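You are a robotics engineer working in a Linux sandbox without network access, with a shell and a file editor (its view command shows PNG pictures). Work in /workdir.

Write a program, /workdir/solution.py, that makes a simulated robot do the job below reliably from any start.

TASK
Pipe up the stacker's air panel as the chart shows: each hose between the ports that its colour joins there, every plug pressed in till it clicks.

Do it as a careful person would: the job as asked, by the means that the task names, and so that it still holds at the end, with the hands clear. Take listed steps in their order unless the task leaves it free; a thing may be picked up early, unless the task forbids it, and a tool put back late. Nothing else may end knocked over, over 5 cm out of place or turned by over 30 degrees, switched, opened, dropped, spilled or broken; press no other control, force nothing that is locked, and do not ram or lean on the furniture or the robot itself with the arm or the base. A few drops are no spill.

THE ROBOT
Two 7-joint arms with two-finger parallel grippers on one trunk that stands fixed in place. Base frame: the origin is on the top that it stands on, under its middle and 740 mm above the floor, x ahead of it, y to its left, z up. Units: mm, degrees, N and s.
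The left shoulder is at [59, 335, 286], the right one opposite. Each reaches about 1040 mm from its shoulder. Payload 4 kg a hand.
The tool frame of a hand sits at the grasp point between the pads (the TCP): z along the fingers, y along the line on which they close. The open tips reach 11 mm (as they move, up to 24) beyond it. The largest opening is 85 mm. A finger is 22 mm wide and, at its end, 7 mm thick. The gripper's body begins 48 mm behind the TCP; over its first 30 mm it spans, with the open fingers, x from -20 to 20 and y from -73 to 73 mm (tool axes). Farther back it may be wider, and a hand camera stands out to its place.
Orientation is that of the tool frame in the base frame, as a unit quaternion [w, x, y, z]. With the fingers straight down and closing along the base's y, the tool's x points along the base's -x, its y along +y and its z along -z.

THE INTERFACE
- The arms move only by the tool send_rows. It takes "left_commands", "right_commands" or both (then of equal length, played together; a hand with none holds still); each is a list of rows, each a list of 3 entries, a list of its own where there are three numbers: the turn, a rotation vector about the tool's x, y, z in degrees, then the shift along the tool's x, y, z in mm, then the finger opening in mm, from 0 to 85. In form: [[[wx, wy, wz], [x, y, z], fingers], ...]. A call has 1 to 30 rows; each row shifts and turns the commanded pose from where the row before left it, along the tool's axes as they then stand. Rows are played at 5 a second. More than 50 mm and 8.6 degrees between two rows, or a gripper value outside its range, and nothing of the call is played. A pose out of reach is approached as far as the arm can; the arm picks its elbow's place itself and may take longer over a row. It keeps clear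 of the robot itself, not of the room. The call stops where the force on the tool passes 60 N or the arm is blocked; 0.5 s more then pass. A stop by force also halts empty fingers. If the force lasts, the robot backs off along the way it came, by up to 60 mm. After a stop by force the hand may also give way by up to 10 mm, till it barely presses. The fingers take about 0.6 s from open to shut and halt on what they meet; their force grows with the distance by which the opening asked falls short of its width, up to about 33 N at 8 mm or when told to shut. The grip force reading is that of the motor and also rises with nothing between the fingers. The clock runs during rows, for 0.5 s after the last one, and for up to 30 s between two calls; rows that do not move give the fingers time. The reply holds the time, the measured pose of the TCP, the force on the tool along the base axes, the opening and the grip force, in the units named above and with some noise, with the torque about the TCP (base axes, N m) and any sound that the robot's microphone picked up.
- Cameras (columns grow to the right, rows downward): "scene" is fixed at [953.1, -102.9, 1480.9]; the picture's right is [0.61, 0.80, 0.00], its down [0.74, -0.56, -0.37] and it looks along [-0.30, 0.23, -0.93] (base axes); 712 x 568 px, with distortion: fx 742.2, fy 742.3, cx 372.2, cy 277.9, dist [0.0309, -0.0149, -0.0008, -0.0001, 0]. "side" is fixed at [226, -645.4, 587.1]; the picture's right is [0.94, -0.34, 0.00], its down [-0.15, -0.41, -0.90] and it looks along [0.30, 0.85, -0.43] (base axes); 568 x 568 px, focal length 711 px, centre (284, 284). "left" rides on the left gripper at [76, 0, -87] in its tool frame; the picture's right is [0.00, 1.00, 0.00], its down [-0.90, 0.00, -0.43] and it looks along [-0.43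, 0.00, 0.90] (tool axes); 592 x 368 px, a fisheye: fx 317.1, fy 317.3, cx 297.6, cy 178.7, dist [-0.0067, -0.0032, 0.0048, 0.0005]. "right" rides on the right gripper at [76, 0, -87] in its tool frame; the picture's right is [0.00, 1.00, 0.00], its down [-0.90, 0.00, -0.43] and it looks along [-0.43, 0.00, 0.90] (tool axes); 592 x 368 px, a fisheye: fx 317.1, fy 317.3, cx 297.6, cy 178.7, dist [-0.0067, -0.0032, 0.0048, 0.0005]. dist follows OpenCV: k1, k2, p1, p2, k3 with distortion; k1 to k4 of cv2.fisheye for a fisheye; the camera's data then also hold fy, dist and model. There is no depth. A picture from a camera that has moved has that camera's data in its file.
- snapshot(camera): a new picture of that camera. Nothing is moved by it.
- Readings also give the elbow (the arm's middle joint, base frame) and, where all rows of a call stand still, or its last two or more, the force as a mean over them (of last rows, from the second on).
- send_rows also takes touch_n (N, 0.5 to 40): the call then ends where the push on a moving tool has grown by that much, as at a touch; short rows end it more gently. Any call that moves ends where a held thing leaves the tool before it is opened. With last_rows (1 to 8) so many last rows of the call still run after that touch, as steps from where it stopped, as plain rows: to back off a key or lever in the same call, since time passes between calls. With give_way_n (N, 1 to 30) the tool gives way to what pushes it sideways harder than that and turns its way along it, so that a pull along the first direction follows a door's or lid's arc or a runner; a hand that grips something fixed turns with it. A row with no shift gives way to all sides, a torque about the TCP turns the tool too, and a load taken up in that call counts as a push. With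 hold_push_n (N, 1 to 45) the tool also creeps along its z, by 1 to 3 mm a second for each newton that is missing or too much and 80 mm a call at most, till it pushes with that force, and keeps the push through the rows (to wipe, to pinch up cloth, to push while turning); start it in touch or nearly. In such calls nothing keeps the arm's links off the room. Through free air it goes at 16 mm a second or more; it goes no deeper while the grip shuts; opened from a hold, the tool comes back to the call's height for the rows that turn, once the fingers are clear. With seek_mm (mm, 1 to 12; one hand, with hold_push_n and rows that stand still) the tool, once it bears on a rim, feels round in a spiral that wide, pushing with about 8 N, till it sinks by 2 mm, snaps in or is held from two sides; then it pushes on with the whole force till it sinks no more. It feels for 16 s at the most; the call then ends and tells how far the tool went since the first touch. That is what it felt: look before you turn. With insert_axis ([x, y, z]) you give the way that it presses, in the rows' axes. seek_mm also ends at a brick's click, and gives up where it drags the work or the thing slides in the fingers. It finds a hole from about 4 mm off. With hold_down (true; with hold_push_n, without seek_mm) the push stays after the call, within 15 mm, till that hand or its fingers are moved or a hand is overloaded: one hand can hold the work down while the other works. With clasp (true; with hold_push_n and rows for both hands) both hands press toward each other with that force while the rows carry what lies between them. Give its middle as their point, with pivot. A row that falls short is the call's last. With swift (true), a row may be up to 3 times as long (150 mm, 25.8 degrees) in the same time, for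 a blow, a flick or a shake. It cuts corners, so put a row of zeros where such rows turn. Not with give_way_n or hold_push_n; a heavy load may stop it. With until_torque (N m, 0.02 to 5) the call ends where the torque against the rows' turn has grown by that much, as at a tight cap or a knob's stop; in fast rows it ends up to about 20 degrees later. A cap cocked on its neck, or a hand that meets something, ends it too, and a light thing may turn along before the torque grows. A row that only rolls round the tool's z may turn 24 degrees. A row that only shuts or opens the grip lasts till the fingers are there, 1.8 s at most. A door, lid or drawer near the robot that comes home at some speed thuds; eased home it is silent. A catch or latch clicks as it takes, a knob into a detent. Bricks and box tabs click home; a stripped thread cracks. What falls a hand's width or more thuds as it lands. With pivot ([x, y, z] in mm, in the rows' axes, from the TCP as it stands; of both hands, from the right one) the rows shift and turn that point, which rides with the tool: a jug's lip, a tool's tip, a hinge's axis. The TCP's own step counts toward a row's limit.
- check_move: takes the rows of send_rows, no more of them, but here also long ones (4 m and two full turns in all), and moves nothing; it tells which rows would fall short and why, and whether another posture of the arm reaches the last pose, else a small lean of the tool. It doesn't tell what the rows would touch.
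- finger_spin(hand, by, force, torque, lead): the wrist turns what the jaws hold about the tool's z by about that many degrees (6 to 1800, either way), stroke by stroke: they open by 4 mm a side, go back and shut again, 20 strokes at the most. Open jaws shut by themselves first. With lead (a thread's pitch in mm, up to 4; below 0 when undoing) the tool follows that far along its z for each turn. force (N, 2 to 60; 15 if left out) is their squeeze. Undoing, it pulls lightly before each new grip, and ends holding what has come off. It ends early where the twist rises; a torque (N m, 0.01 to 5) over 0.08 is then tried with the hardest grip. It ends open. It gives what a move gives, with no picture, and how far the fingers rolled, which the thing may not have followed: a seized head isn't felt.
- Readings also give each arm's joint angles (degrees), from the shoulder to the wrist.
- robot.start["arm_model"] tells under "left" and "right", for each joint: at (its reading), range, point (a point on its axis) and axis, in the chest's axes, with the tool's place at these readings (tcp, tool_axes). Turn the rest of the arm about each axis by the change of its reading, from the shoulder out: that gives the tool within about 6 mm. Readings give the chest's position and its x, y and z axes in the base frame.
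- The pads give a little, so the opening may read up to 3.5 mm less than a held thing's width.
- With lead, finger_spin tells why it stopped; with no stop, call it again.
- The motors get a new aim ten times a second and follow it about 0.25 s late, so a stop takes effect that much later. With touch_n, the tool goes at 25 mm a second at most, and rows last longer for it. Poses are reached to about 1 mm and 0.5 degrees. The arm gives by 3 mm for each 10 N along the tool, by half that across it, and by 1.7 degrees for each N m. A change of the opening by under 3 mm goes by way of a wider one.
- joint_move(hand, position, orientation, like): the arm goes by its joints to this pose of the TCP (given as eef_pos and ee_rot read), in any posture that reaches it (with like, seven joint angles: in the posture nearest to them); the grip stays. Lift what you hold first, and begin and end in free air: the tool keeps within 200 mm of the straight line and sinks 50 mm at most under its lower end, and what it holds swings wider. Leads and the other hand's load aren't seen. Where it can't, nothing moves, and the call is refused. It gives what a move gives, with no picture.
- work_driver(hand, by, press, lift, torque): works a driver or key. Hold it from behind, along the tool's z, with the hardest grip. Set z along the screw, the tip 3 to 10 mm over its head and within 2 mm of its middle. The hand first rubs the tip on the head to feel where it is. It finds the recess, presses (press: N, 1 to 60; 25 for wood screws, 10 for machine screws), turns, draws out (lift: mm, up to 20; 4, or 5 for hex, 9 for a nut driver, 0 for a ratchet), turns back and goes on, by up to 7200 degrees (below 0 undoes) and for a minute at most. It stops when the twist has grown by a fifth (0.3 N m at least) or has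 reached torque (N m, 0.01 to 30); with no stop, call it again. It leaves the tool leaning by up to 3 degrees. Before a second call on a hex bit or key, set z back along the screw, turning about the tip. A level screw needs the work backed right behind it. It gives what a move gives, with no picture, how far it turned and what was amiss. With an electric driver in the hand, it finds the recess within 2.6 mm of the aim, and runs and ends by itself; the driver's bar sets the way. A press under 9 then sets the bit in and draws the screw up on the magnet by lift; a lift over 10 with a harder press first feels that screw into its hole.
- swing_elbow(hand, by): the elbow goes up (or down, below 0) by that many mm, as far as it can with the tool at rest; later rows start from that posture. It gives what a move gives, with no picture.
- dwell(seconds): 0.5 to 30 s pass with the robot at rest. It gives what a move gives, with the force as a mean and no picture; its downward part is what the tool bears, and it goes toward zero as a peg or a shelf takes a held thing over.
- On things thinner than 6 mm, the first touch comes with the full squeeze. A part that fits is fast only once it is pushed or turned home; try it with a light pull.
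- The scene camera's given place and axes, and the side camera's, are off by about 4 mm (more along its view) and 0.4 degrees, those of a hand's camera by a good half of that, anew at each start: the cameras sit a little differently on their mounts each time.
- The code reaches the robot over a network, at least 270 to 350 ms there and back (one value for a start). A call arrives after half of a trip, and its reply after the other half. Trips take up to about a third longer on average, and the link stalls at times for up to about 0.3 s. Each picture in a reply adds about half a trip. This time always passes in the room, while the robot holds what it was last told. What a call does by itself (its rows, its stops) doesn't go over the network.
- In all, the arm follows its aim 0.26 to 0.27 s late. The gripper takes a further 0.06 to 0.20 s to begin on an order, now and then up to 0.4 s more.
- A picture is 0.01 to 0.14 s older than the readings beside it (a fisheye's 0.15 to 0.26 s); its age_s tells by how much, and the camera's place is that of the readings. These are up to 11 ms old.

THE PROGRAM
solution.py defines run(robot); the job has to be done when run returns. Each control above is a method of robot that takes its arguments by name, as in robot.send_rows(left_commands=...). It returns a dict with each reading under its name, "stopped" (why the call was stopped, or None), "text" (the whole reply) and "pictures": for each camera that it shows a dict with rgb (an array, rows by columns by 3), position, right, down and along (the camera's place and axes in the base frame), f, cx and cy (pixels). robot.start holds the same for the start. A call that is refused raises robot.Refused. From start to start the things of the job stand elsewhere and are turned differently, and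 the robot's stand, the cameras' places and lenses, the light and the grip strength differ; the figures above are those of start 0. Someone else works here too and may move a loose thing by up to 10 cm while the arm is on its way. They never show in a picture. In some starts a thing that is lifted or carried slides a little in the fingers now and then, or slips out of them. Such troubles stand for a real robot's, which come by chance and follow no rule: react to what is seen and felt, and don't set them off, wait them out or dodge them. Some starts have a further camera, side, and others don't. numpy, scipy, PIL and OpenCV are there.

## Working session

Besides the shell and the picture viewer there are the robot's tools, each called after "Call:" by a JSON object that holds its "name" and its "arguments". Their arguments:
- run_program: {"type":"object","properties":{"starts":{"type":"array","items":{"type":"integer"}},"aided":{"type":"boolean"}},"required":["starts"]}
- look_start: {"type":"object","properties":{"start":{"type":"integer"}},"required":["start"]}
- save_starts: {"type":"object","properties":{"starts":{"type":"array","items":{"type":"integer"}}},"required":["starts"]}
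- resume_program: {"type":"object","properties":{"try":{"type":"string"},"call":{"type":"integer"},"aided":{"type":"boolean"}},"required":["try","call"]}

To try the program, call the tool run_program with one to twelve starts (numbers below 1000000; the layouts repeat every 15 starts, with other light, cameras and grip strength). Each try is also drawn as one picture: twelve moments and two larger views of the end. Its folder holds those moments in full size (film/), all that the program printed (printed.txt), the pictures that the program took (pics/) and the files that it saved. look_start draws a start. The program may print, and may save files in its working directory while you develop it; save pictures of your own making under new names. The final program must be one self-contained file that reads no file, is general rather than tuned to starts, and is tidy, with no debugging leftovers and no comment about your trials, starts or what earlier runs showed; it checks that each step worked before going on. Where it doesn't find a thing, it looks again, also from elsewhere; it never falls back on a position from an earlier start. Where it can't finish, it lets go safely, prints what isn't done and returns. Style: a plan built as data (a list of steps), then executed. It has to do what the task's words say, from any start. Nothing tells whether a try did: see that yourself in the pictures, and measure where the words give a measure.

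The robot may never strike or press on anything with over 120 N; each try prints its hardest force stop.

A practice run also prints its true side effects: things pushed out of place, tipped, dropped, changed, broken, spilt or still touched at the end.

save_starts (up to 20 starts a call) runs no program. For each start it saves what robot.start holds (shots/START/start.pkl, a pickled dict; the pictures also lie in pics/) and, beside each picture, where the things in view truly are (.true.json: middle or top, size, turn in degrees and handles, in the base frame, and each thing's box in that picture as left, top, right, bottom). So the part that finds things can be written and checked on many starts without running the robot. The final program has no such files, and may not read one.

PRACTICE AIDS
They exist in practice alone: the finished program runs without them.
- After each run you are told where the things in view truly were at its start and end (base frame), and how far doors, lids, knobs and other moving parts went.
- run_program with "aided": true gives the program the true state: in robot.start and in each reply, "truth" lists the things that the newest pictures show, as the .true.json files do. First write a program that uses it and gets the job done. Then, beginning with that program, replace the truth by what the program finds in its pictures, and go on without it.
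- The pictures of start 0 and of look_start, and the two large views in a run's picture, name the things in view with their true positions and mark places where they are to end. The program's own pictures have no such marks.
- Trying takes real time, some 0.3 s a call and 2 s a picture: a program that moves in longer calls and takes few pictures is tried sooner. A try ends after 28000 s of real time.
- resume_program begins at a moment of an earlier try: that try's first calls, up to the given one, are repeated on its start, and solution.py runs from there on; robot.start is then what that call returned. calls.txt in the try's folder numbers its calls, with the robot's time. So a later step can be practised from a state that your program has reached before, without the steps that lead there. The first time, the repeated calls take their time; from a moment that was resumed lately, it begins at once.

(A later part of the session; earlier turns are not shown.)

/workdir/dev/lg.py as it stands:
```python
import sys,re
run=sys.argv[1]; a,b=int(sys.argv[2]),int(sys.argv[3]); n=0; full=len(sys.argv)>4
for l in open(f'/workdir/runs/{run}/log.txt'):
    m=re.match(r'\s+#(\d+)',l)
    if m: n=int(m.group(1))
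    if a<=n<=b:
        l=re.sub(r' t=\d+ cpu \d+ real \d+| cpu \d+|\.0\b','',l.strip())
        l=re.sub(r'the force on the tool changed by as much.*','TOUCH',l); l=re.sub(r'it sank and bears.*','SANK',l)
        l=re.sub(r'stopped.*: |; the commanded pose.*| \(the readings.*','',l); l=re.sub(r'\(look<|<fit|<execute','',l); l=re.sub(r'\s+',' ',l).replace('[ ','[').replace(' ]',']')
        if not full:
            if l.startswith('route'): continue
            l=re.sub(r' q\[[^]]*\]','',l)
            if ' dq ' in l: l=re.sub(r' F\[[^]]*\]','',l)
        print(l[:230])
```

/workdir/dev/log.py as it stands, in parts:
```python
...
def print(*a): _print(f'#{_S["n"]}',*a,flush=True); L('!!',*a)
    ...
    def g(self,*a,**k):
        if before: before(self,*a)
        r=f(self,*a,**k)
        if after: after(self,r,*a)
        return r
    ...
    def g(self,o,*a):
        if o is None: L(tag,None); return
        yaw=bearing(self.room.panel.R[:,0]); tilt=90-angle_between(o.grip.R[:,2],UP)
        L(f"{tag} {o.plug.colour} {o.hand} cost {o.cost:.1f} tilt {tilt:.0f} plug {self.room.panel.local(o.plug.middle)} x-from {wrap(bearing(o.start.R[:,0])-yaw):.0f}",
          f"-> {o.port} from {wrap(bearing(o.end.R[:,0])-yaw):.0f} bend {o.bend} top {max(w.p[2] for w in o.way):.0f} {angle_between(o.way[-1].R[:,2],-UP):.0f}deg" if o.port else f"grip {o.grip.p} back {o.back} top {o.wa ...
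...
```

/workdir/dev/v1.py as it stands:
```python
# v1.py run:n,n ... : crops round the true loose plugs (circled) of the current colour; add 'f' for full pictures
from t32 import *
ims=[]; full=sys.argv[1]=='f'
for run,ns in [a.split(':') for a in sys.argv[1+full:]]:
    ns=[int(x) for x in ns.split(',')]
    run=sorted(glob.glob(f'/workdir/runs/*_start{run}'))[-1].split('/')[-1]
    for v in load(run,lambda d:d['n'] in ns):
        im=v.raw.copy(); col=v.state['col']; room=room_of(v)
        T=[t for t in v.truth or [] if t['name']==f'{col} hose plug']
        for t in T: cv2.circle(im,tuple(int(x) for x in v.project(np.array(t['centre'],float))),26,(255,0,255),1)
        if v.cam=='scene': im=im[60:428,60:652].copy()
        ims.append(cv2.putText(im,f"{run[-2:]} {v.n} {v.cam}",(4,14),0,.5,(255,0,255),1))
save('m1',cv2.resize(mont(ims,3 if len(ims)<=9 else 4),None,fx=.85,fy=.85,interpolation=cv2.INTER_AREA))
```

```bash
cd /workdir/dev; export OMP_NUM_THREADS=1 OPENBLAS_NUM_THREADS=1; sed -i "s/        if not full:/        if l.startswith('txt stops'): continue\n        if not full:/" lg.py; python3 lg.py 017_start101 330 394 | grep -v "r rows 0" | cut -c1-190 | head -120; python3 v1.py 101:366,385,402,411,428,456
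```

```text
#330 l rows 23 p[401.7 336.1 110.5] F[-0.5 0. 1.] w16
#331 look left partner<g) true [([406, 352, 92], -17, 1), ([479, 341, 32], -14, 9)]
in-hand err (n,y,a) [-0.1 0.1 1.1] tilt believed 0 true 1
partner [479.5 342.1 33.5] ax[-16 5 -99] m0.88 v1 az -8 true rel [72.9 -10.9 -62.6] az -9
turn False IN from -150 bend 97 finish 2.1
seat tool z [401.2 335.5 87.5]
#332 l rows 2 touch=8 p[401.8 336.1 103.6] F[-1. 0.2 0.2] w16
#333 l rows 7 touch=5 p[401.1 335.4 98.7] F[-0.3 -0.3 0.6] w16 TOUCH
miss [-0.1 -0.1 8.2] 0.2deg
#334 l rows 4 hold_=16 seek_=5 p[402. 334. 86.7] F[1.1 0.1 7.1] w16 snap [[0.3, -1.5, -9.6]] SANK
#335 l rows 4 hold_=2 p[402. 334. 86.7] F[0. -0.1 2.8] w16
#336 l rows 1 p[401.7 334. 85.4] F[0.1 -0. 0.8] w32.6
#337 l rows 7 touch=7 p[392.4 292.5 140.7] F[0.4 -0.3 -0.4] w32.6
#338 look left press_in<seat_first) true [([406, 350, 69], -17, 1), ([477, 340, 32], -14, 6)]
refresh [475.5 339.3 35.4] ax[0 14 -99] m0.82 v1 err[-1.5 -0.5 1.9] tilt 8/6
#339 l dq 0 p[513.5 273.8 131.9] w32.6
#340 look left look_at<look_anew) true [([406, 350, 69], -17, 1), ([477, 340, 32], -14, 6)]
refresh [476. 340.2 34.7] ax[-5 9 -99] m1.05 v2 err[-1.1 0.3 1.2] tilt 6/6
#341 look scene (scene<follow<locate) true [([406, 350, 69], -17, 1), ([477, 340, 32], -14, 6)]
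second_plug yellow left cost 2 tilt 55 plug [-112.9 92.3 34.7] x-from -150 -> B from -135 bend None top 115 0deg
#342 l dq 1 p[466.3 282. 104.7] w32.6
#343 look left refresh<g) true [([406, 350, 69], -17, 1), ([477, 340, 32], -14, 6)]
refresh [476.1 340.2 34.8] ax[-5 9 -99] m1.11 v3 err[-1. 0.4 1.3] tilt 6/6
#344 l rows 7 touch=12 p[471.8 312.7 68.] F[-0.2 0.3 -0.6] w32.6
#345 l rows 6 touch=6 p[473.2 326.6 49.4] F[0.3 0.6 0.1] w32.6
#346 l rows 1 p[473.2 326.4 49.6] F[-0.1 0. 0.] w15.8
#347 l rows 2 p[473.8 326.6 64.4] F[-0.5 0.1 0.4] w15.8
#348 l rows 26 touch=9 p[621.4 341.8 101.6] F[-0.1 0.5 -0.1] w15.8
#349 look left <lambda><g) true [([406, 350, 69], -17, 1), ([621, 355, 83], 1, 1)]
in-hand err (n,y,a) [-0.2 0.4 1.3] tilt believed 0 true 1
seat tool z [621.1 341.6 77.3]
#350 l rows 3 touch=8 p[620.9 340.7 93.4] F[0.1 0.2 -0.5] w15.8
#351 l rows 7 touch=5 p[621.2 341.9 84.1] F[1.3 0.3 -3.8] w15.8 TOUCH
miss [0.1 0.3 3.8] 0.4deg
#352 l rows 4 hold_=16 p[621.3 341.9 81.4] F[-3. -0.6 11.5] w15.8
#353 l rows 4 hold_=22 p[621.6 341.3 77.5] F[-4.5 -0.2 17.9] w15.8 snap
#354 l rows 4 hold_=2 p[621.4 341.6 77.6] F[3.1 0.1 3.] w15.8
#355 l rows 1 p[619.4 342.2 75.5] F[0.8 0.1 -0.] w32.4
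#356 l rows 7 touch=7 p[618.8 301.2 132.5] F[0.3 -0.4 0.7] w32.4
#357 look left press_in<seat_second) true [([406, 350, 69], -17, 1), ([622, 354, 59], 0, 0)]
#358 look scene (scene<seat_second) true [([406, 350, 69], -17, 1), ([622, 354, 59], 0, 0)]
== fit green 2
refresh
#359 l dq 0 p[438.4 119.8 80.] w32.4
#360 look left look_at<look_anew) true [([416, 120, 10], -60, 97), ([400, 143, 8], -34, 90)]
refresh [397.9 141.3 8.] ax[56 83 0] m0.91 v2f err[-1.3 -0.4 0.] tilt 90/90 | [413.6 119.1 10.1] ax[85 51 12] m0.90 v2 err[-1.2 -0.1 0.2] tilt 83/97
#361 look scene (scene<follow<locate) true [([416, 120, 10], -60, 97), ([400, 143, 8], -34, 90)]
first_plug green left cost 21.1 tilt 55 plug [-308.7 6.7 8.] x-from 11 -> A from -120 bend -102 top 217 0deg
#362 l dq 0 p[399.8 132.5 124.2] w32.4
#363 l dq 2 p[373.2 103.5 87.7] w32.4
#364 look left refresh<g) true [([416, 120, 10], -60, 97), ([400, 143, 8], -34, 90)]
refresh [397.8 141.1 8.] ax[55 83 -2] m0.93 v3f err[-1.4 -0.6 0.] tilt 89/90
#365 l rows 7 touch=12 p[384.9 120.8 45.] F[-0.3 0.3 -0.6] w23.1
miss [1. 0.8 1.1] 0.4deg
#366 l rows 6 touch=10 p[386.2 125.7 30.4] F[0.4 0.8 1.7] w23.1 TOUCH
miss [-2.6 -1.9 6.6] 0.5deg
#367 l rows 1 p[386.4 124.6 29.6] F[0.3 0.6 1.3] w36.4
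#368 l rows 3 touch=6 p[387.1 125.7 28.4] F[-0.2 0.5 0.3] w36.4 TOUCH
miss [-1.7 -1.9 4.6] 0.4deg
!! fit the green hose: the fingers met something on their way to the green plug
#369 l rows 1 p[386.1 125.8 28.3] F[0.1 0.1 0.2] w32.7
#370 l rows 7 touch=7 p[355.7 79.2 69.9] F[0.1 -0.1 -0.4] w32.7
== fit green 2
#371 look left refresh<g) true [([421, 112, 10], -69, 97), ([401, 142, 8], -33, 90)]
refresh [399.2 140.2 7.9] ax[55 83 -1] m0.66 v1f err[-1. -0.5 -0.1] tilt 90/90 | [418.9 111.7 8.2] ax[92 39 1] m0.50 v1f err[-0.7 0.2 -1.7] tilt 89/97
#372 l dq 2 p[459.7 116.4 120.9] w32.7
#373 look left look_at<look_anew) true [([421, 112, 10], -69, 97), ([401, 142, 8], -33, 90)]
refresh [399.1 140.1 7.9] ax[55 83 -1] m0.86 v2f err[-1. -0.6 -0.1] tilt 90/90 | [418.1 111.1 8.4] ax[93 37 5] m0.76 v2f err[-1.5 -0.3 -1.6] tilt 87/97
#374 look scene (scene<follow<locate) true [([421, 112, 10], -69, 97), ([401, 142, 8], -33, 90)]
first_plug green left cost 19.7 tilt 55 plug [-315.7 -29. 8.4] x-from 157 -> A from -120 bend -102 top 392 93deg
#375 l dq 4 p[372.7 92.8 85.6] w32.7
#376 look left refresh<g) true [([421, 112, 10], -69, 97), ([401, 142, 8], -33, 90)]
refresh [418.3 111.4 9.4] ax[92 37 14] m0.89 v2 err[-1.3 -0. -0.4] tilt 82/97
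#377 l rows 7 touch=12 p[391.8 100.9 42.6] F[-0.8 -0.2 -0.3] w23.2
#378 l rows 6 touch=10 p[402.2 102.5 25.3] F[1.7 -3.1 6.6] w22.7
miss [1. -1.9 2.9] 0.3deg
#379 l rows 1 p[402.1 104.3 23.7] F[0.5 -1. 4.6] w15.6
#380 l rows 27 p[403.8 103.6 407.2] F[-0.1 -0.5 0.] w15.6
miss [0.9 -1.4 -1.] 0.5deg
#381 l dq 2 p[450.5 300.4 541.2] w16.1
#382 l dq 3 p[593.1 306.5 297.1] w16.1
#384 look left partner<g) true [([589, 323, 278], -160, 2), ([623, 331, 269], -161, 28)]
in-hand err (n,y,a) [-0.5 -0.4 2.] tilt believed 0 true 2
partner None true rel [34.2 8.5 -12.4] az 14
#386 look left partner<g) true [([589, 323, 278], -160, 2), ([623, 331, 269], -161, 28)]
in-hand err (n,y,a) [-0.4 -0.4 2.1] tilt believed 0 true 2
partner None true rel [34.2 8.5 -12.4] az 14
turn True A from -125 bend -102 finish 3.6
#387 l rows 1 p[593. 306.5 297.2] F[-0.4 0.2 -0.5] w16.1
#388 l dq 1 p[592.7 306.1 297.4] w16.1
#390 look left partner<g) true [([590, 323, 278], -165, 2), ([624, 328, 270], -166, 28)]
in-hand err (n,y,a) [-0.3 -0.2 2.3] tilt believed 0 true 2
partner None true rel [34.2 5.5 -11.9] az 9
#392 look left partner<g) true [([590, 323, 278], -165, 2), ([624, 328, 270], -166, 28)]
in-hand err (n,y,a) [-0.3 -0.2 2.3] tilt believed 0 true 2
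partner None true rel [34.2 5.5 -11.9] az 9
turn False A from -125 bend -102 finish 3.6
```

View /workdir/dev/m1.png

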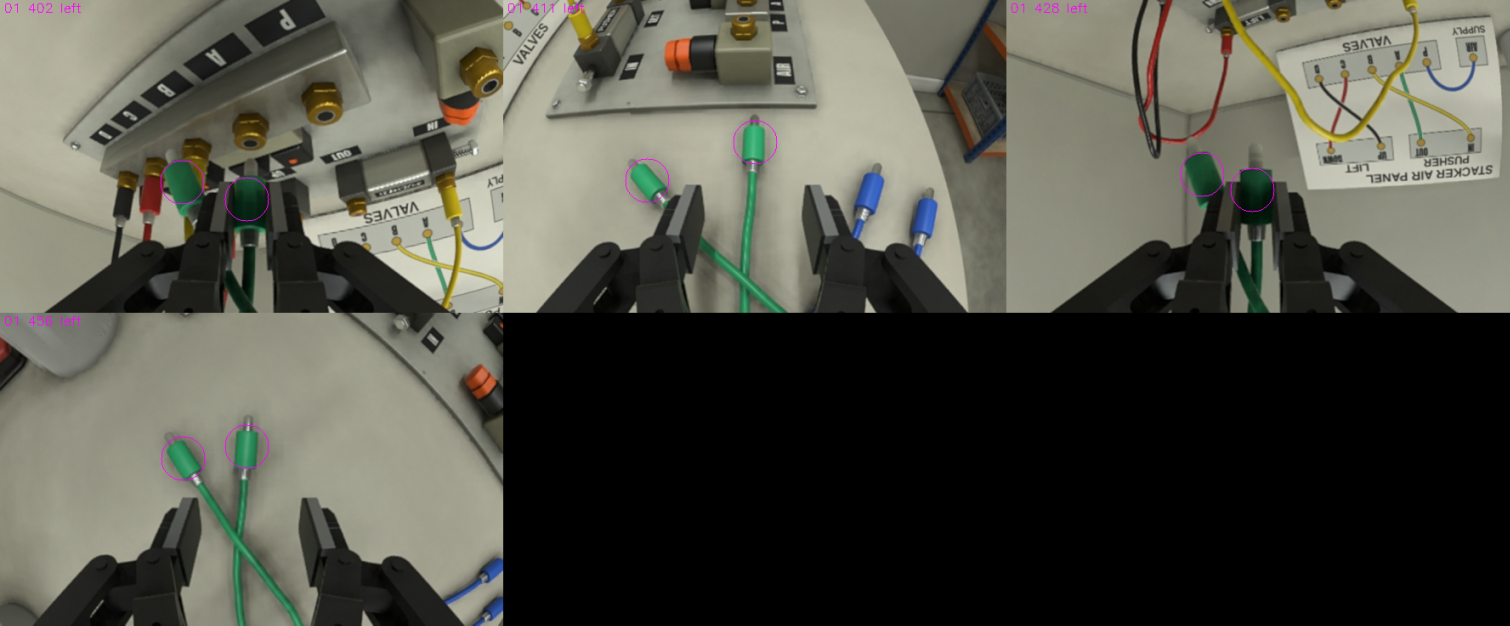

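```bash
cd /workdir/dev; cat v1.py; cat v6.py; ls ../runs/017_start101 ../runs/017_start101/film | head -60
```

```text
# v1.py run:n,n ... : crops round the true loose plugs (circled) of the current colour; add 'f' for full pictures
from t32 import *
ims=[]; full=sys.argv[1]=='f'
for run,ns in [a.split(':') for a in sys.argv[1+full:]]:
    ns=[int(x) for x in ns.split(',')]
    run=sorted(glob.glob(f'/workdir/runs/*_start{run}'))[-1].split('/')[-1]
    for v in load(run,lambda d:d['n'] in ns):
        im=v.raw.copy(); col=v.state['col']; room=room_of(v)
        T=[t for t in v.truth or [] if t['name']==f'{col} hose plug']
        for t in T: cv2.circle(im,tuple(int(x) for x in v.project(np.array(t['centre'],float))),26,(255,0,255),1)
        if v.cam=='scene': im=im[60:428,60:652].copy()
        ims.append(cv2.putText(im,f"{run[-2:]} {v.n} {v.cam}",(4,14),0,.5,(255,0,255),1))
save('m1',cv2.resize(mont(ims,3 if len(ims)<=9 else 4),None,fx=.85,fy=.85,interpolation=cv2.INTER_AREA))
from t32 import *
ims=[]
for run,ns in [a.split(':') for a in sys.argv[1:]]:
    ns=[int(x) for x in ns.split(',')]
    run=sorted(glob.glob(f'/workdir/runs/*_start{run}'))[-1].split('/')[-1]
    for v in load(run,lambda d:d['n'] in ns):
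        im=v.raw.copy()
        if v.cam=='scene':
            room=room_of(v); c=v.project(room.panel.points([-120,50,0])).astype(int); im=cv2.resize(np.pad(im,((200,200),(200,200),(0,0)))[c[1]+200-123:c[1]+200+123,c[0]+200-197:c[0]+200+197],(592,368))
        ims.append(cv2.putText(im,f"{run[-2:]} {v.n} {v.cam}",(4,14),0,.5,(255,0,255),1))
save('m1',cv2.resize(mont(ims,3),None,fx=.9,fy=.9,interpolation=cv2.INTER_AREA))
../runs/017_start101:
calls.txt
end.pkl
film
film.png
log.pkl
log.txt
pics
printed.txt
solution.py

../runs/017_start101/film:
00_0s.png
01_97s.png
02_250s.png
03_386s.png
04_566s.png
05_779s.png
06_1131s.png
07_1279s.png
08_1412s.png
09_1681s.png
10_2103s.png
11_2205s.png
```

```bash
cd /workdir/dev; export OMP_NUM_THREADS=1 OPENBLAS_NUM_THREADS=1; python3 lg.py 017_start101 462 545 f | grep -v "r rows 0\|^miss\|^in-hand" | cut -c1-210 | head -120; cat s3.py
```

```text
#462 l dq 4 p[233.8 158.4 85.8] q[36 72 -59 103 -134 -106 -31] F[0.5 -0.2 0.4] w31.5
#463 look left refresh<g) true [([237, 207, 9], -5, 95), ([190, 199, 8], 35, 90)]
refresh [236.1 205. 8.] ax[6 100 1] m0.69 v1f err[-0.8 -0.5 -1.] tilt 90/95
#464 l rows 6 touch=12 p[233.9 179.4 43.4] q[36 73 -53 107 -131 -97 -30] F[0.4 0.4 0.] w31.5
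#465 l rows 6 touch=6 p[235.8 187.2 23.7] q[35 75 -52 108 -129 -96 -31] F[0.2 0.5 0.5] w31.5
#466 l rows 1 p[235.9 187.4 23.5] q[35 75 -52 108 -129 -96 -31] F[0.1 -0.5 -0.4] w15.7
#467 l rows 15 p[234.8 209.8 232.1] q[-40 53 -126 130 -138 -82 -8] F[0.4 0.7 0.3] w15.7
route cost 18.5 direct time 6.1 stops 1
route cost 17.7 direct time 6.7 stops 2
route cost 18.5 direct time 6.3 stops 2
route cost 16.9 direct time 7.7 stops 2
route cost 1049.7 direct time 9.5 stops 1
#468 l dq 2 p[290.9 196.6 378.4] q[-27 38 -99 87 -158 -110 -27] F[0. 0. 0.] w15.7
#469 l dq 2 p[334.2 187.9 312.4] q[6 26 -49 88 -158 -102 -78] F[-0.3 -0.3 0.] w15.7
#470 l dq 1 p[386.9 241.7 352.] q[35 14 -2 90 -157 -94 -130] F[-0.7 -0.4 0.2] w15.9
#471 l dq 3 p[593.9 307.5 299.3] q[25 45 16 51 -160 -101 -116] F[-0.4 0. -0.6] w15.5
#473 look left partner<g) true [([590, 321, 280], -155, 5), ([614, 337, 269], -149, 25)]
partner None true rel [24.1 14.4 -12.8] az 31
#475 look left partner<g) true [([590, 321, 280], -155, 5), ([614, 337, 269], -149, 25)]
partner None true rel [24.1 14.4 -12.8] az 31
turn True A from -125 bend -102 finish 3.6
#476 l rows 1 p[593.8 307.3 299.1] q[25 45 16 51 -160 -101 -116] F[0. -0.1 -0.5] w15.5
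#477 l dq 0 p[591.8 306.8 298.9] q[28 43 19 56 -160 -97 -112] F[-1.1 0.4 -0.7] w15.5
#479 look left partner<g) true [([589, 321, 280], -160, 5), ([614, 335, 269], -153, 24)]
partner None true rel [24.9 12.8 -12.4] az 27
#481 look left partner<g) true [([589, 321, 280], -160, 5), ([614, 335, 269], -153, 24)]
partner None true rel [24.9 12.8 -12.4] az 27
turn False A from -125 bend -102 finish 3.6
#482 l rows 17 p[592.6 307.4 103.3] q[24 54 10 71 -156 -74 -127] F[0.5 -0.1 -0.1] w15.5
#483 look left partner<g) true [([590, 322, 84], -160, 5), ([615, 335, 74], -153, 24)]
partner None true rel [25.1 12.2 -11.8] az 26
seat tool z [592. 307.4 79.]
#484 l rows 3 touch=8 p[592.4 308.2 94.9] q[25 54 10 72 -156 -73 -128] F[0.9 0.4 -0.3] w15.5
#485 l rows 7 touch=5 p[592.1 307.2 90.4] q[25 55 10 72 -156 -73 -128] F[-0.1 -0.1 0.6] w15.5 TOUCH
#486 l rows 4 hold_=16 seek_=5 p[592.3 308.7 81.5] q[25 56 11 72 -155 -73 -130] F[-0.5 -0.4 7.9] w15.5 [[0.1, 1.5, -9]] SANK
#487 l rows 4 hold_=22 p[592.3 307.9 77.7] q[26 57 11 71 -155 -73 -131] F[-5.5 -1.2 15.8] w15.5 snap
#488 l rows 4 hold_=2 p[592. 308.1 77.8] q[26 56 11 72 -155 -72 -131] F[1.9 -0.8 2.6] w15.5
#489 l rows 1 p[589.8 306. 78.5] q[26 56 10 72 -155 -72 -130] F[-0.8 -2.7 3.4] w32.4
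#490 l rows 7 touch=7 p[597.7 267.3 132.5] q[28 55 10 64 -156 -82 -129] F[0.4 -0.9 2.] w32.4
#491 look left press_in<seat_first) true [([590, 323, 59], -160, 1), ([618, 299, 34], -151, 20)]
refresh [596.4 284. 85.1] ax[22 -97 1] m0.43 v1 err[6.8 -40.5 26.1] tilt 90/1
#492 l rows 7 touch=7 p[608.9 202.6 158.3] q[31 59 8 50 -157 -94 -128] F[0.8 1.3 -1.] w32.4
#493 l dq 2 p[513. 122. 241.4] q[23 35 -34 88 -128 -80 -56] F[0.1 0.9 -0.8] w32.4
#494 l dq 1 p[533.2 209.1 159.5] q[11 49 -50 108 -97 -88 0] F[0.3 -0.8 0.4] w32.4
#495 look left look_at<look_anew) true [([590, 323, 59], -160, 1), ([578, 265, 30], -154, 23)]
refresh [587.9 321.2 76.3] ax[27 26 -93] m0.59 v2 err[-1.7 -1.4 15.9] tilt 22/1
#496 l dq 2 p[459.6 208.6 135.1] q[49 55 -16 120 -101 -87 -36] F[0. -0.5 0.3] w32.4
#497 look left look_at<look_anew) true [([590, 323, 59], -160, 1), ([578, 265, 30], -154, 23)]
refresh [574.8 266. 36.1] ax[37 -13 -92] m0.64 v2 err[-2.6 0.8 4.8] tilt 23/23
#498 l dq 1 p[561.9 177.7 121.3] q[40 55 -1 75 -137 -81 -81] F[0.3 -0.2 -0.8] w32.4
#499 look left look_at<look_anew) true [([590, 323, 59], -160, 1), ([578, 265, 30], -154, 23)]
refresh [576.3 265.9 33.3] ax[36 -14 -92] m0.68 v3 err[-1.2 0.6 2.] tilt 23/23
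#500 look scene (scene<follow<locate) true [([590, 323, 59], -160, 1), ([578, 265, 30], -154, 23)]
#501 l dq 2 p[796. 303.1 323.] q[33 36 27 90 -101 -20 -53] F[-0.6 -0.3 -0.6] w32.4
#502 l dq 150 like [25 8 75 113 -49 73 -12] p[615.7 429.8 298.8] q[-68 34 -75 104 -132 -31 57] F[0.2 -0.4 -0.3] w32.4 the arm was blocked (upper arm on something outside); the commanded po
txt the left upper arm leant on something, up to 89 N
txt hardest press of base, trunk or arm so far: 62 N
#503 l dq 2 p[795.9 302.9 322.8] q[31 35 25 90 -100 -22 -53] F[-0.1 0.3 0.1] w32.4
txt the left upper arm leant on something, up to 20 N
txt hardest press of base, trunk or arm so far: 62 N
#504 l rows 7 touch=7 p[737.7 278.7 354.5] q[37 27 24 97 -100 -28 -52] F[0.3 0.5 0.2] w32.4
txt hardest press of base, trunk or arm so far: 62 N
!! fit the green hose: the left arm was the arm was blocked (upper arm on something outside)
== fit green 2
#505 look left refresh<g) true [([590, 323, 59], -160, 1), ([578, 265, 30], -154, 23)]
refresh
#506 l dq 1 p[521. 195.8 118.9] q[59 43 21 111 -124 -44 -82] F[0.1 -0.3 -0.6] w32.4
txt hardest press of base, trunk or arm so far: 62 N
#507 look left look_at<look_anew) true [([590, 323, 59], -160, 1), ([578, 265, 30], -154, 23)]
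refresh [576.1 265.5 33.5] ax[36 -12 -93] m0.91 v3 err[-1.3 0.3 2.1] tilt 22/23
#508 look scene (scene<follow<locate) true [([590, 323, 59], -160, 1), ([578, 265, 30], -154, 23)]
#509 l dq 0 p[430.2 180.5 329.4] q[50 13 0 100 -141 -78 -54] F[0.2 0. 0.6] w32.4
txt hardest press of base, trunk or arm so far: 62 N
#510 look left look_at<look_anew) true [([590, 323, 59], -160, 1), ([578, 265, 30], -154, 23)]
#511 l dq 0 p[576.1 313.9 389.8] q[-23 39 -48 46 -164 -105 -120] F[0.1 -0.1 0.1] w32.4
txt hardest press of base, trunk or arm so far: 62 N
#512 look left look_at<look_anew) true [([590, 323, 59], -160, 1), ([578, 265, 30], -154, 23)]
second_plug green left cost 25.1 tilt 45 plug [-94.8 -31.3 33.5] x-from -90 -> OUT from 60 bend None top 240 0deg
#513 l dq 1 p[958.6 316.4 521.] q[-8 47 -35 50 -87 -26 -68] F[-0.6 0.6 -0.6] w32.4
txt hardest press of base, trunk or arm so far: 62 N
#514 l dq 3 p[836.9 -16.3 328.6] q[3 52 -25 54 -31 32 -29] F[0.9 -0.3 -0.1] w32.4
txt hardest press of base, trunk or arm so far: 62 N
#515 l dq 3 p[595.1 230.3 115.5] q[14 57 -15 57 28 89 9] F[-0.2 -0.1 -0.7] w32.4
txt hardest press of base, trunk or arm so far: 62 N
#516 look left refresh<g) true [([590, 323, 59], -160, 1), ([578, 265, 30], -154, 23)]
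refresh [576.1 265.2 33.5] ax[37 -11 -92] m1.14 v3 err[-1.4 0. 2.1] tilt 23/23
#517 l rows 6 touch=12 p[585.2 247.9 72.3] q[12 58 -16 64 30 82 6] F[-0.3 0.7 0.3] w32.4
txt hardest press of base, trunk or arm so far: 62 N
#518 l rows 6 touch=6 p[579.8 256.8 52.7] q[12 59 -15 66 31 79 6] F[-0.4 -1.4 0.4] w32.4
txt hardest press of base, trunk or arm so far: 62 N
#519 l rows 1 p[581.7 258.5 54.4] q[11 59 -16 66 31 79 6] F[-5.6 -4.6 1.5] w15.4
txt hardest press of base, trunk or arm so far: 62 N
#520 l rows 2 p[577.9 255.3 66.8] q[11 58 -16 66 30 80 6] F[-0.2 -0.3 0.1] w15.4
txt hardest press of base, trunk or arm so far: 62 N
#521 l rows 30 touch=9 p[501.4 263.5 258.3] q[10 22 -32 107 56 68 56] F[-0.1 0.3 0.8] w15.4
txt hardest press of base, trunk or arm so far: 62 N
#522 l rows 30 touch=9 p[452. 336.7 253.9] q[62 -15 67 142 145 -3 59] F[0.6 -0.9 -0.2] w15.8 the arm was blocked (upper arm on something outside); the commanded po
txt the left upper arm leant on something, up to 51 N
txt hardest press of base, trunk or arm so far: 62 N
!! fit the green hose: carrying the green plug failed: the arm was blocked (upper arm on something outside)
#523 l rows 30 p[580.8 257.3 179.4] q[21 51 6 57 14 93 22] F[-0.1 0. 0.3] w15.5
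txt hardest press of base, trunk or arm so far: 62 N
#524 l rows 9 p[580.4 258.2 78.2] q[21 56 6 66 14 77 17] F[-0.3 -0.1 -0.1] w15.5
txt hardest press of base, trunk or arm so far: 62 N
#525 l rows 7 touch=5 p[580.2 255.2 54.9] q[21 58 6 67 14 75 16] F[-0.1 0.4 -0.2] w15.5
txt hardest press of base, trunk or arm so far: 62 N
#526 l rows 1 p[580.1 255.4 54.7] q[21 58 6 67 14 75 16] F[0.1 -0.3 0.] w31.6
txt hardest press of base, trunk or arm so far: 62 N
#527 l rows 7 touch=7 p[618.2 211.2 92.9] q[23 62 5 49 13 88 17] F[-0.7 -0.6 0.6] w31.6
txt hardest press of base, trunk or arm so far: 62 N
== fit green 2
#528 look left refresh<g) true [([590, 323, 59], -160, 1), ([578, 267, 30], -162, 28)]
refresh [577.9 264. 34.6] ax[56 9 -82] m0.84 v1 err[0.8 -2.8 3.4] tilt 35/28
#529 l dq 2 p[540. 197.9 132.6] q[52 43 20 97 37 53 57] F[0.7 0.3 -0.3] w31.6
txt hardest press of base, trunk or arm so far: 62 N
#530 look left look_at<look_anew) true [([590, 323, 59], -160, 1), ([578, 267, 30], -162, 28)]
refresh [576.3 266. 33.2] ax[43 18 -89] m1.08 v2 err[-1.1 -0.8 1.9] tilt 28/28
#531 look scene (scene<follow<locate) true [([590, 323, 59], -160, 1), ([578, 267, 30], -162, 28)]
#532 l dq 4 p[431. 207.1 339.] q[46 1 4 108 35 64 94] F[0.6 -0.7 0.1] w31.6
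txt hardest press of base, trunk or arm so far: 62 N
import re,glob,sys,numpy as np
tot=0;flip=0;rows=[];ref=[];H=np.zeros(8,int)
for f in sorted(sum([glob.glob(f'/workdir/runs/{r}_*/log.txt') for r in sys.argv[1:]],[])):
    last={}; L=open(f).read().split('\n')
    for i,l in enumerate(L):
        if 'refused' in l and 'from [' in l: ref.append(l)
        m=re.match(r'\s+#(\d+) t=(\d+) cpu \d+ real (\d+) (\w) (dq|rows) (\d+).*?p\[(.*?)\] q\[(.*?)\]',l)
        if not m: continue
        q=np.array(m.group(8).split(),float); h=m.group(4); p=np.array(m.group(7).split(),float)
        if m.group(5)=='dq' and h in last:
            tot+=1; fl=last[h][0][5]*q[5]<0; flip+=fl; dq=int(m.group(6)); H[np.searchsorted([2,4,8,12,20,40,80],dq,'right')]+=1
            if dq>=12: rows.append(f"{f.split('/')[-2][1:].replace('start','')} #{m.group(1)} dq{dq} real {m.group(3)} {last[h][0].astype(int).tolist()}->{q.astype(int).tolist()} z{last[h][1][2]:.0f}->{p[2]:.0f} {'BLOCK' if 'blocked' in l else ''}".replace(', ',','))
        last[h]=(q,p)
print(tot,flip,H,len(ref)); print('\n'.join(rows))
```

```bash
cd /workdir/dev; sed -n 1,137p src/20_arm.py | grep -v "^$" | sed -n 20,125p; grep -h "leant on\|blocked" ../runs/01[567]_*/log.txt | cut -c1-60 | sed 's/[0-9]\+ N/N/' | sort | uniq -c | sort -rn | head; grep -c "leant on" ../runs/01[567]_*/log.txt | grep -v ":0"
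```

```text
HAND_HULL = np.unique(ConvexHull([(x, side * y, z) for side in (1, -1) for xs, y, zs in (
    ((-11, 11), 24, (22,)), ((-15, 15), 73, (-42, -78)), ((102,), 14, (-86, -112)), ((73,), 47, (-135, -167)),
    ((-52,), 22, (-82,)), ((-52, 52), 42, (-350,))) for x in xs for z in zs]).equations.round(6), axis=0)
HAND_EYE = np.array([76.0, 0.0, -87.0])   # a hand camera's place in the tool frame
HAND_GAZE = np.array([-0.30, 0.0, 0.95])  # the middle of what it sees past the fingers
def finger_reach(opening):
    """How far the finger tips stand out beyond the TCP."""
    return 23.8 - 57.15 * (1 - np.sqrt(1 - ((opening / 2 - 5) / 57.15) ** 2))
class Arm:
    """The kinematics of one arm, for choosing postures and checking what its links pass."""
    LINK_RADII = np.array([60, 60, 75, 56, 54, 54, 64, 48])
    ROOT_RADIUS = 52.0  # of the upper arm next to the shoulder, where it is cranked to one side
    ROOT_PLACES = np.array([(50, 25), (85, 22), (120, 12), (155, 0)], float)
    SWIVELS = np.array([-60, -35, -15, 0, 15, 35, 60])
    def __init__(self, model, chest):
        self.axes = np.array(model["axis"]) @ chest.R.T
        self.joints = chest.points(model["point"])
        self.tool = chest * Pose(np.array(model["tcp"]), np.array(model["tool_axes"]).T)
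        self.at = np.array(model["at"])
        self.low, self.high = np.array(model["range"]).T
        _, axes, self.straight = self.chain(np.zeros(7))
        self.signs = np.sign([axes[i, 1 if i % 2 else 2] for i in range(7)])
        self.shoulder = np.append(self.joints[0, :2], self.joints[1, 2])
        self.upper, self.fore = norm(self.joints[3] - self.joints[1]), norm(self.joints[5] - self.joints[3])
        self.hand = norm(self.tool.p - self.joints[5])
    def chain(self, q):
        """The joints' places and axes and the tool's pose at these joint angles."""
        R = np.broadcast_to(np.eye(3), q.shape[:-1] + (3, 3))
        t = np.zeros(q.shape[:-1] + (3,))
        places, axes = [], []
        for i in range(7):
            places.append(R @ self.joints[i] + t)
            axes.append(R @ self.axes[i])
            R = R @ spin(unit(self.axes[i]), q[..., i] - self.at[i])
            t = places[-1] - R @ self.joints[i]
        return np.stack(places, -2), np.stack(axes, -2), Pose(R @ self.tool.p + t, R @ self.tool.R)
    def links(self, q):
        """The centres of the spheres that cover the links, those for the upper arm's root, and the tool's pose."""
        places, axes, tool = self.chain(q)
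        shoulder, elbow, wrist = places[..., 1, :], places[..., 3, :], places[..., 5, :]
        centres = [shoulder + s * (elbow - shoulder) for s in (0.45, 0.72, 1)]
        centres += [elbow + s * (wrist - elbow) for s in (0.28, 0.52, 0.76, 1)]
        root = self.shoulder + self.ROOT_PLACES @ np.stack([unit(elbow - shoulder), axes[..., 1, :]], -2)
        return np.stack(centres + [wrist + 50 * tool.R[..., 2]], -2), root, tool
    def follow(self, q, goal, steps=3):
        """The joint angles nearest to q that reach the goal, and whether they do."""
        q = np.array(q, float)
        for step in range(steps + 1):
            places, axes, tool = self.chain(q)
            twist = 0.5 * np.cross(tool.R, goal.R, axis=-2).sum(-1)
            miss = np.concatenate([goal.p - tool.p, 300 * twist], -1)
            if step == steps:
                return q, norm(miss) < 3
            J = np.concatenate([np.cross(axes, tool.p[..., None, :] - places), 300 * axes], -1)
            q += np.degrees(apply(J, np.linalg.solve(transposed(J) @ J + 40 * np.eye(6), miss[..., None])[..., 0]))
    def spare(self, tools):
        """How much farther than to these poses the arm would reach if it were quite straight."""
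        return self.upper + self.fore - norm(tools.backed(self.hand).p - self.shoulder)
    def margin(self, q):
        """Degrees left to the nearest joint limit; a nearly straight elbow or wrist counts as one."""
        limits = np.minimum(q - self.low, self.high - q).min(-1)
        return np.min([limits, (q[..., 3] - 12) / 1.5, 3.5 + 1.5 * np.abs(q[..., 5])], 0)
    @staticmethod
    def between(start, end):
        """A posture about halfway between two, at which the wrist isn't straight."""
        postures = start + np.array([[0.5], [0.4], [0.6], [0.3], [0.7]]) * (end - start)
        return postures[np.minimum(np.abs(postures[:, 5]), 12).argmax()]
    def postures(self, goals, margin=6):
        """The postures that reach the goals, as (index of the goal, joint angles)."""
        index, swivel = grid(np.arange(len(goals.p)), self.SWIVELS)
        reach = (goals.p - self.hand * goals.R[..., 2] - self.shoulder)[index]
        span = norm(reach)
        near = (span < self.upper + self.fore - 3) & (span > 240)
        index, swivel, reach, span = index[near], swivel[near], reach[near], span[near]
        if not len(index):
            return index, np.zeros((0, 7))
        side = frame(reach, UP)
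        along = (self.upper ** 2 - self.fore ** 2 + span ** 2) / (2 * span)
        out = np.sqrt(np.maximum(self.upper ** 2 - along ** 2, 1))
        elbow = apply(side, heading(swivel) * out[:, None] + UP * along[:, None])
        y_axis = np.array([0.0, 1.0, 0.0])
        found = []
        for lean in (1, -1):
            q1, q2 = bearing(lean * elbow), lean * angle_between(elbow, UP)
            R = spin(UP, q1) @ spin(y_axis, q2)
            forearm = apply(transposed(R), reach - elbow)
            q3, q4 = bearing(self.signs[3] * forearm), self.signs[3] * angle_between(forearm, UP)
            rest = transposed(R @ spin(UP, q3) @ spin(y_axis, q4)) @ goals.R[index] @ self.straight.R.T
            for bend in (1, -1):
                q5, q6 = bearing(bend * rest[..., 2]), bend * angle_between(rest[..., 2], UP)
                q7 = bearing((transposed(spin(UP, q5) @ spin(y_axis, q6)) @ rest)[..., 0])
                found.append(wrap(np.stack([q1, q2, q3, q4, q5, q6, q7], -1) * self.signs))
        index, q = np.tile(index, 4), np.concatenate(found)
        keep = self.margin(q) > margin - 4
        index = index[keep]
        q, reached = self.follow(q[keep], goals[index])
        keep = reached & (self.margin(q) > margin)
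        return index[keep], q[keep]
      9       txt the left upper arm leant on something, up to N
      2       txt the left forearm leant on something, up to N
      1 !! fit the red hose: the left arm was stopped on its way: st
      1 !! fit the green hose: the left arm was stopped on its way: 
      1 !! fit the green hose: carrying the green plug failed: stopp
      1 !! fit the blue hose: the left arm was stopped on its way: s
      1 !! fit the black hose: the left arm was stopped on its way: 
      1    #531 t=2107 cpu 0 real 3 l rows 16 touch=7 p[599.1 366.9 
      1    #529 t=2101 cpu 0 real 3 l rows 14 touch=7 p[625.9 354.6 
      1    #527 t=2091 cpu 0 real 3 l rows 15 touch=7 p[635.4 360.  
../runs/015_start71/log.txt:1
../runs/016_start75/log.txt:5
../runs/016_start76/log.txt:2
../runs/017_start101/log.txt:3
```

```bash
cd /workdir/dev; cat > s4.py <<'E'
import re,glob,sys,numpy as np
rows=[]
for f in sorted(sum([glob.glob(f'/workdir/runs/{r}_*/log.txt') for r in sys.argv[1:]],[])):
    last={}
    for l in open(f):
        m=re.match(r'\s+#(\d+) t=(\d+) cpu \d+ real (\d+) (\w) (dq|rows) (\d+).*?p\[(.*?)\] q\[(.*?)\]',l)
        if not m: continue
        q=np.array(m.group(8).split(),float); h=m.group(4); p=np.array(m.group(7).split(),float); t=int(m.group(2))
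        if m.group(5)=='dq' and h in last:
            k=re.search(r'like \[(.*?)\]',l); g=np.array(k.group(1).split(),float) if k else q
            a=last[h][0]
            if a[5]*g[5]<0:
                s=a[5]/(a[5]-g[5]); c=a+s*(g-a)
                rows.append((int(m.group(6)),'force' in l or 'blocked' in l,f.split('/')[-2][1:].replace('start',''),int(m.group(1)),c.round().astype(int).tolist(),(g-a).astype(int).tolist(),int(last[h][1][2]),int(p[2])))
        last[h]=(q,p,t)
rows.sort(key=lambda r:-r[0])
print(len(rows))
for r in rows[:16]: print(str(r).replace(', ',','))
c5=np.array([abs(abs(r[4][4])-90) for r in rows]); dq=np.array([r[0] for r in rows])
for lo,hi in ((0,10),(10,20),(20,40),(40,91)):
    s=(c5>=lo)&(c5<hi); print(lo,hi,s.sum(),(dq[s]>=12).sum())
E
python3 s4.py 012 013 014 015 016 017
```

```text
501
(150,True,'17_101',502,[31,30,37,95,-90,0,-44],[-8,-28,48,23,52,93,41],323,298)
(75,False,'16_75',875,[-84,-8,-77,68,-63,0,121],[-64,-14,-122,-14,7,-74,3],874,958)
(44,True,'17_101',100,[35,34,12,108,-92,0,-87],[-5,-1,22,7,61,53,-2],155,25)
(31,False,'16_86',226,[50,43,45,114,79,0,32],[7,-2,46,28,34,-69,-21],152,123)
(31,False,'16_86',332,[-43,-7,-96,95,-94,0,39],[28,7,3,16,-41,-25,-12],685,619)
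(9,False,'16_75',239,[98,12,89,106,-57,0,57],[32,-23,28,11,-57,-31,-27],394,507)
(7,False,'15_71',405,[-108,-49,-132,107,-74,0,-63],[-10,1,-34,26,-70,-80,12],161,129)
(6,False,'13_34',33,[-13,56,-10,65,-24,0,98],[4,11,-13,-17,-65,-66,-37],87,275)
(6,False,'13_34',199,[59,31,75,109,6,0,-35],[-42,15,-12,-37,52,-57,-26],301,523)
(6,False,'15_72',492,[17,43,50,114,49,0,-124],[-11,-5,6,-1,-59,-32,-73],185,181)
(6,False,'16_75',74,[5,57,58,69,26,0,134],[16,4,7,-30,-73,85,14],343,256)
(6,False,'16_85',27,[34,35,67,90,68,0,-103],[-6,-11,-6,1,15,-30,29],483,495)
(6,False,'16_85',241,[25,50,-28,85,-114,0,-16],[31,21,100,-22,14,105,5],201,148)
(6,False,'17_104',112,[53,-1,87,105,-90,0,-93],[39,-51,78,-5,90,80,60],511,131)
(5,False,'12_16',395,[-12,18,3,102,-59,0,-80],[-23,-22,4,34,66,68,43],412,241)
(5,False,'12_23',269,[8,40,10,72,-84,0,-26],[-10,-21,63,0,75,113,100],329,400)
0 10 133 3
10 20 116 1
20 40 136 1
40 91 116 0
```

```bash
cd /workdir/dev; export OMP_NUM_THREADS=1 OPENBLAS_NUM_THREADS=1; python3 lg.py 017_start95 96 150 | grep -v "r rows 0\|^miss\|^in-hand" | cut -c1-210 | head -100; python3 v1.py 95:119,126,128,130,132,134,136,138,140
```

```text
#96 look left refresh<g) true [([569, 89, 8], 127, 90), ([546, 112, 8], 135, 90)]
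refresh [569.4 90.5 8.4] ax[-79 -61 1] m1.16 v2f err[-0.8 0.6 0.4] tilt 89/90
#97 l rows 6 touch=12 p[580.8 100.6 48.] F[0.2 -0.2 0.8] w32.5
#98 l rows 6 touch=6 p[582.2 97.5 29.6] F[1.5 -0.6 1.9] w32.5
#99 l rows 1 p[581.1 98.2 28.1] F[0.4 -0.3 0.9] w15.9
#100 l rows 15 p[559.1 84. 230.7] F[0. 0.5 0.] w15.9
#101 l dq 0 p[622.3 473.6 304.8] w15.9
#103 look left partner<g) true [([617, 492, 289], -161, 1), ([540, 479, 182], -165, 11)]
partner [538.5 479. 185.5] ax[14 9 -99] m0.67 v1 az -170 true rel [-77.1 -13.8 -109.] az -170
#105 look left partner<g) true [([617, 492, 289], -161, 1), ([540, 479, 182], -165, 11)]
partner [538.2 479.1 185.4] ax[15 9 -99] m0.66 v1 az -170 true rel [-77.1 -13.8 -109.] az -170
turn True DOWN from -130 bend -96 finish 6.2
#106 l rows 1 p[622.2 473.2 304.9] F[0.4 0.1 -0.1] w15.9
#107 l dq 1 p[618.7 472. 305.9] w15.9
#109 look left partner<g) true [([617, 492, 290], -171, 1), ([540, 479, 182], -165, 11)]
partner None true rel [-76.9 -12.8 -110.1] az -171
#111 look left partner<g) true [([617, 492, 290], -171, 1), ([540, 479, 182], -165, 11)]
partner None true rel [-76.9 -12.8 -110.1] az -171
turn False DOWN from -130 bend -96 finish 6.2
weigh 0.44
#120 l rows 17 p[617.5 473.7 108.9] F[0.8 -0.2 -0.2] w15.9
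#121 look left partner<g) true [([616, 493, 94], -171, 1), ([545, 496, 32], -175, 10)]
partner [540.3 500.3 34.6] ax[-18 49 -85] m0.66 v1 az 175 true rel [-70.8 2.5 -63.1] az 178
turn False DOWN from -130 bend -100 finish 7.5
seat tool z [618.3 472.7 85.3]
#122 l rows 2 touch=8 p[619. 472. 102.] F[0.4 -0.4 -0.5] w15.9
#123 l rows 7 touch=5 p[619.6 472.7 91.3] F[1.9 0.6 -2.7] w15.9 TOUCH
#124 l rows 4 hold_=16 p[619.8 472.5 85.3] F[-2.6 -2.5 10.3] w15.9 snap
#125 l rows 4 hold_=2 p[619.8 472.7 85.2] F[0.7 -0.5 2.9] w15.9
#126 l rows 1 p[618.9 472.5 83.1] F[0.5 -0. 0.5] w32.3
#127 l rows 9 touch=7 p[624.6 398.4 136.] F[-0.5 0. 0.7] w32.3
#128 look left press_in<seat_first) true [([618, 492, 70], -171, 0), ([573, 487, 31], -170, 15)]
refresh
#129 l dq 3 p[512.1 378.2 164.2] w32.3
#130 look left look_at<look_anew) true [([618, 492, 70], -171, 0), ([573, 487, 31], -170, 15)]
refresh [572.4 488.3 32.] ax[24 2 -97] m0.62 v1 err[-0.2 1.3 -0.5] tilt 14/15
refresh [572.4 488.3 32.] ax[24 2 -97] m0.62 v1 err[-0.2 1.3 -0.5] tilt 14/15
refresh [572.4 488.3 32.] ax[24 2 -97] m0.62 v1 err[-0.2 1.3 -0.5] tilt 14/15
refresh [572.4 488.3 32.] ax[24 2 -97] m0.62 v1 err[-0.2 1.3 -0.5] tilt 14/15
refresh [572.4 488.3 32.] ax[24 2 -97] m0.62 v1 err[-0.2 1.3 -0.5] tilt 14/15
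#131 l dq 2 p[607.8 241.7 258.4] w32.3
#132 l dq 3 p[650.6 341.3 163.4] w32.3
#133 look left look_at<look_anew) true [([618, 492, 70], -171, 0), ([573, 487, 31], -170, 15)]
refresh
refresh
refresh
#134 l dq 1 p[713.6 327.6 115.8] w32.3
#135 look left look_at<look_anew) true [([618, 492, 70], -171, 0), ([573, 487, 31], -170, 15)]
refresh [608.4 507.5 73.9] ax[-31 48 -82] m0.60 v2 err[-10.1 16.2 2.7] tilt 35/0
#136 l dq 1 p[663.8 277.4 186.2] w32.3
#137 l dq 1 p[670.1 200.5 104.6] w32.3
#138 l dq 0 p[500.7 392.3 161.1] w32.3
#139 look left look_at<look_anew) true [([618, 492, 70], -171, 0), ([573, 487, 31], -170, 15)]
refresh
refresh
#140 l dq 2 p[445.5 506.4 112.9] w32.3
#141 l dq 4 p[539.8 629.2 214.] w32.3
#142 look left look_at<look_anew) true [([618, 492, 70], -171, 0), ([573, 487, 31], -170, 15)]
refresh
#143 l dq 5 p[539.8 629.6 474.3] w32.3
#144 l dq 2 p[498.1 402.2 379.9] w32.3
#145 l dq 2 p[520.2 341.7 143.5] w32.3
#146 look left look_at<look_anew) true [([618, 492, 70], -171, 0), ([573, 487, 31], -170, 15)]
refresh
#147 l dq 0 p[640.8 359.9 158.2] w32.3
#148 look left look_at<look_anew) true [([618, 492, 70], -171, 0), ([573, 487, 31], -170, 15)]
refresh [607.3 510.5 72.6] ax[-30 47 -83] m0.61 v2 err[-11.2 19.2 1.4] tilt 34/0
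refresh [607.3 510.5 72.6] ax[-30 47 -83] m0.61 v2 err[-11.2 19.2 1.4] tilt 34/0
#149 l dq 1 p[513.9 329.5 196.2] w32.3
#150 look left look_at<look_anew) true [([618, 492, 70], -171, 0), ([573, 487, 31], -170, 15)]
refresh [609.8 488.6 88.2] ax[46 26 -85] m0.55 v2 err[-7.5 -3. 16.9] tilt 32/0
```

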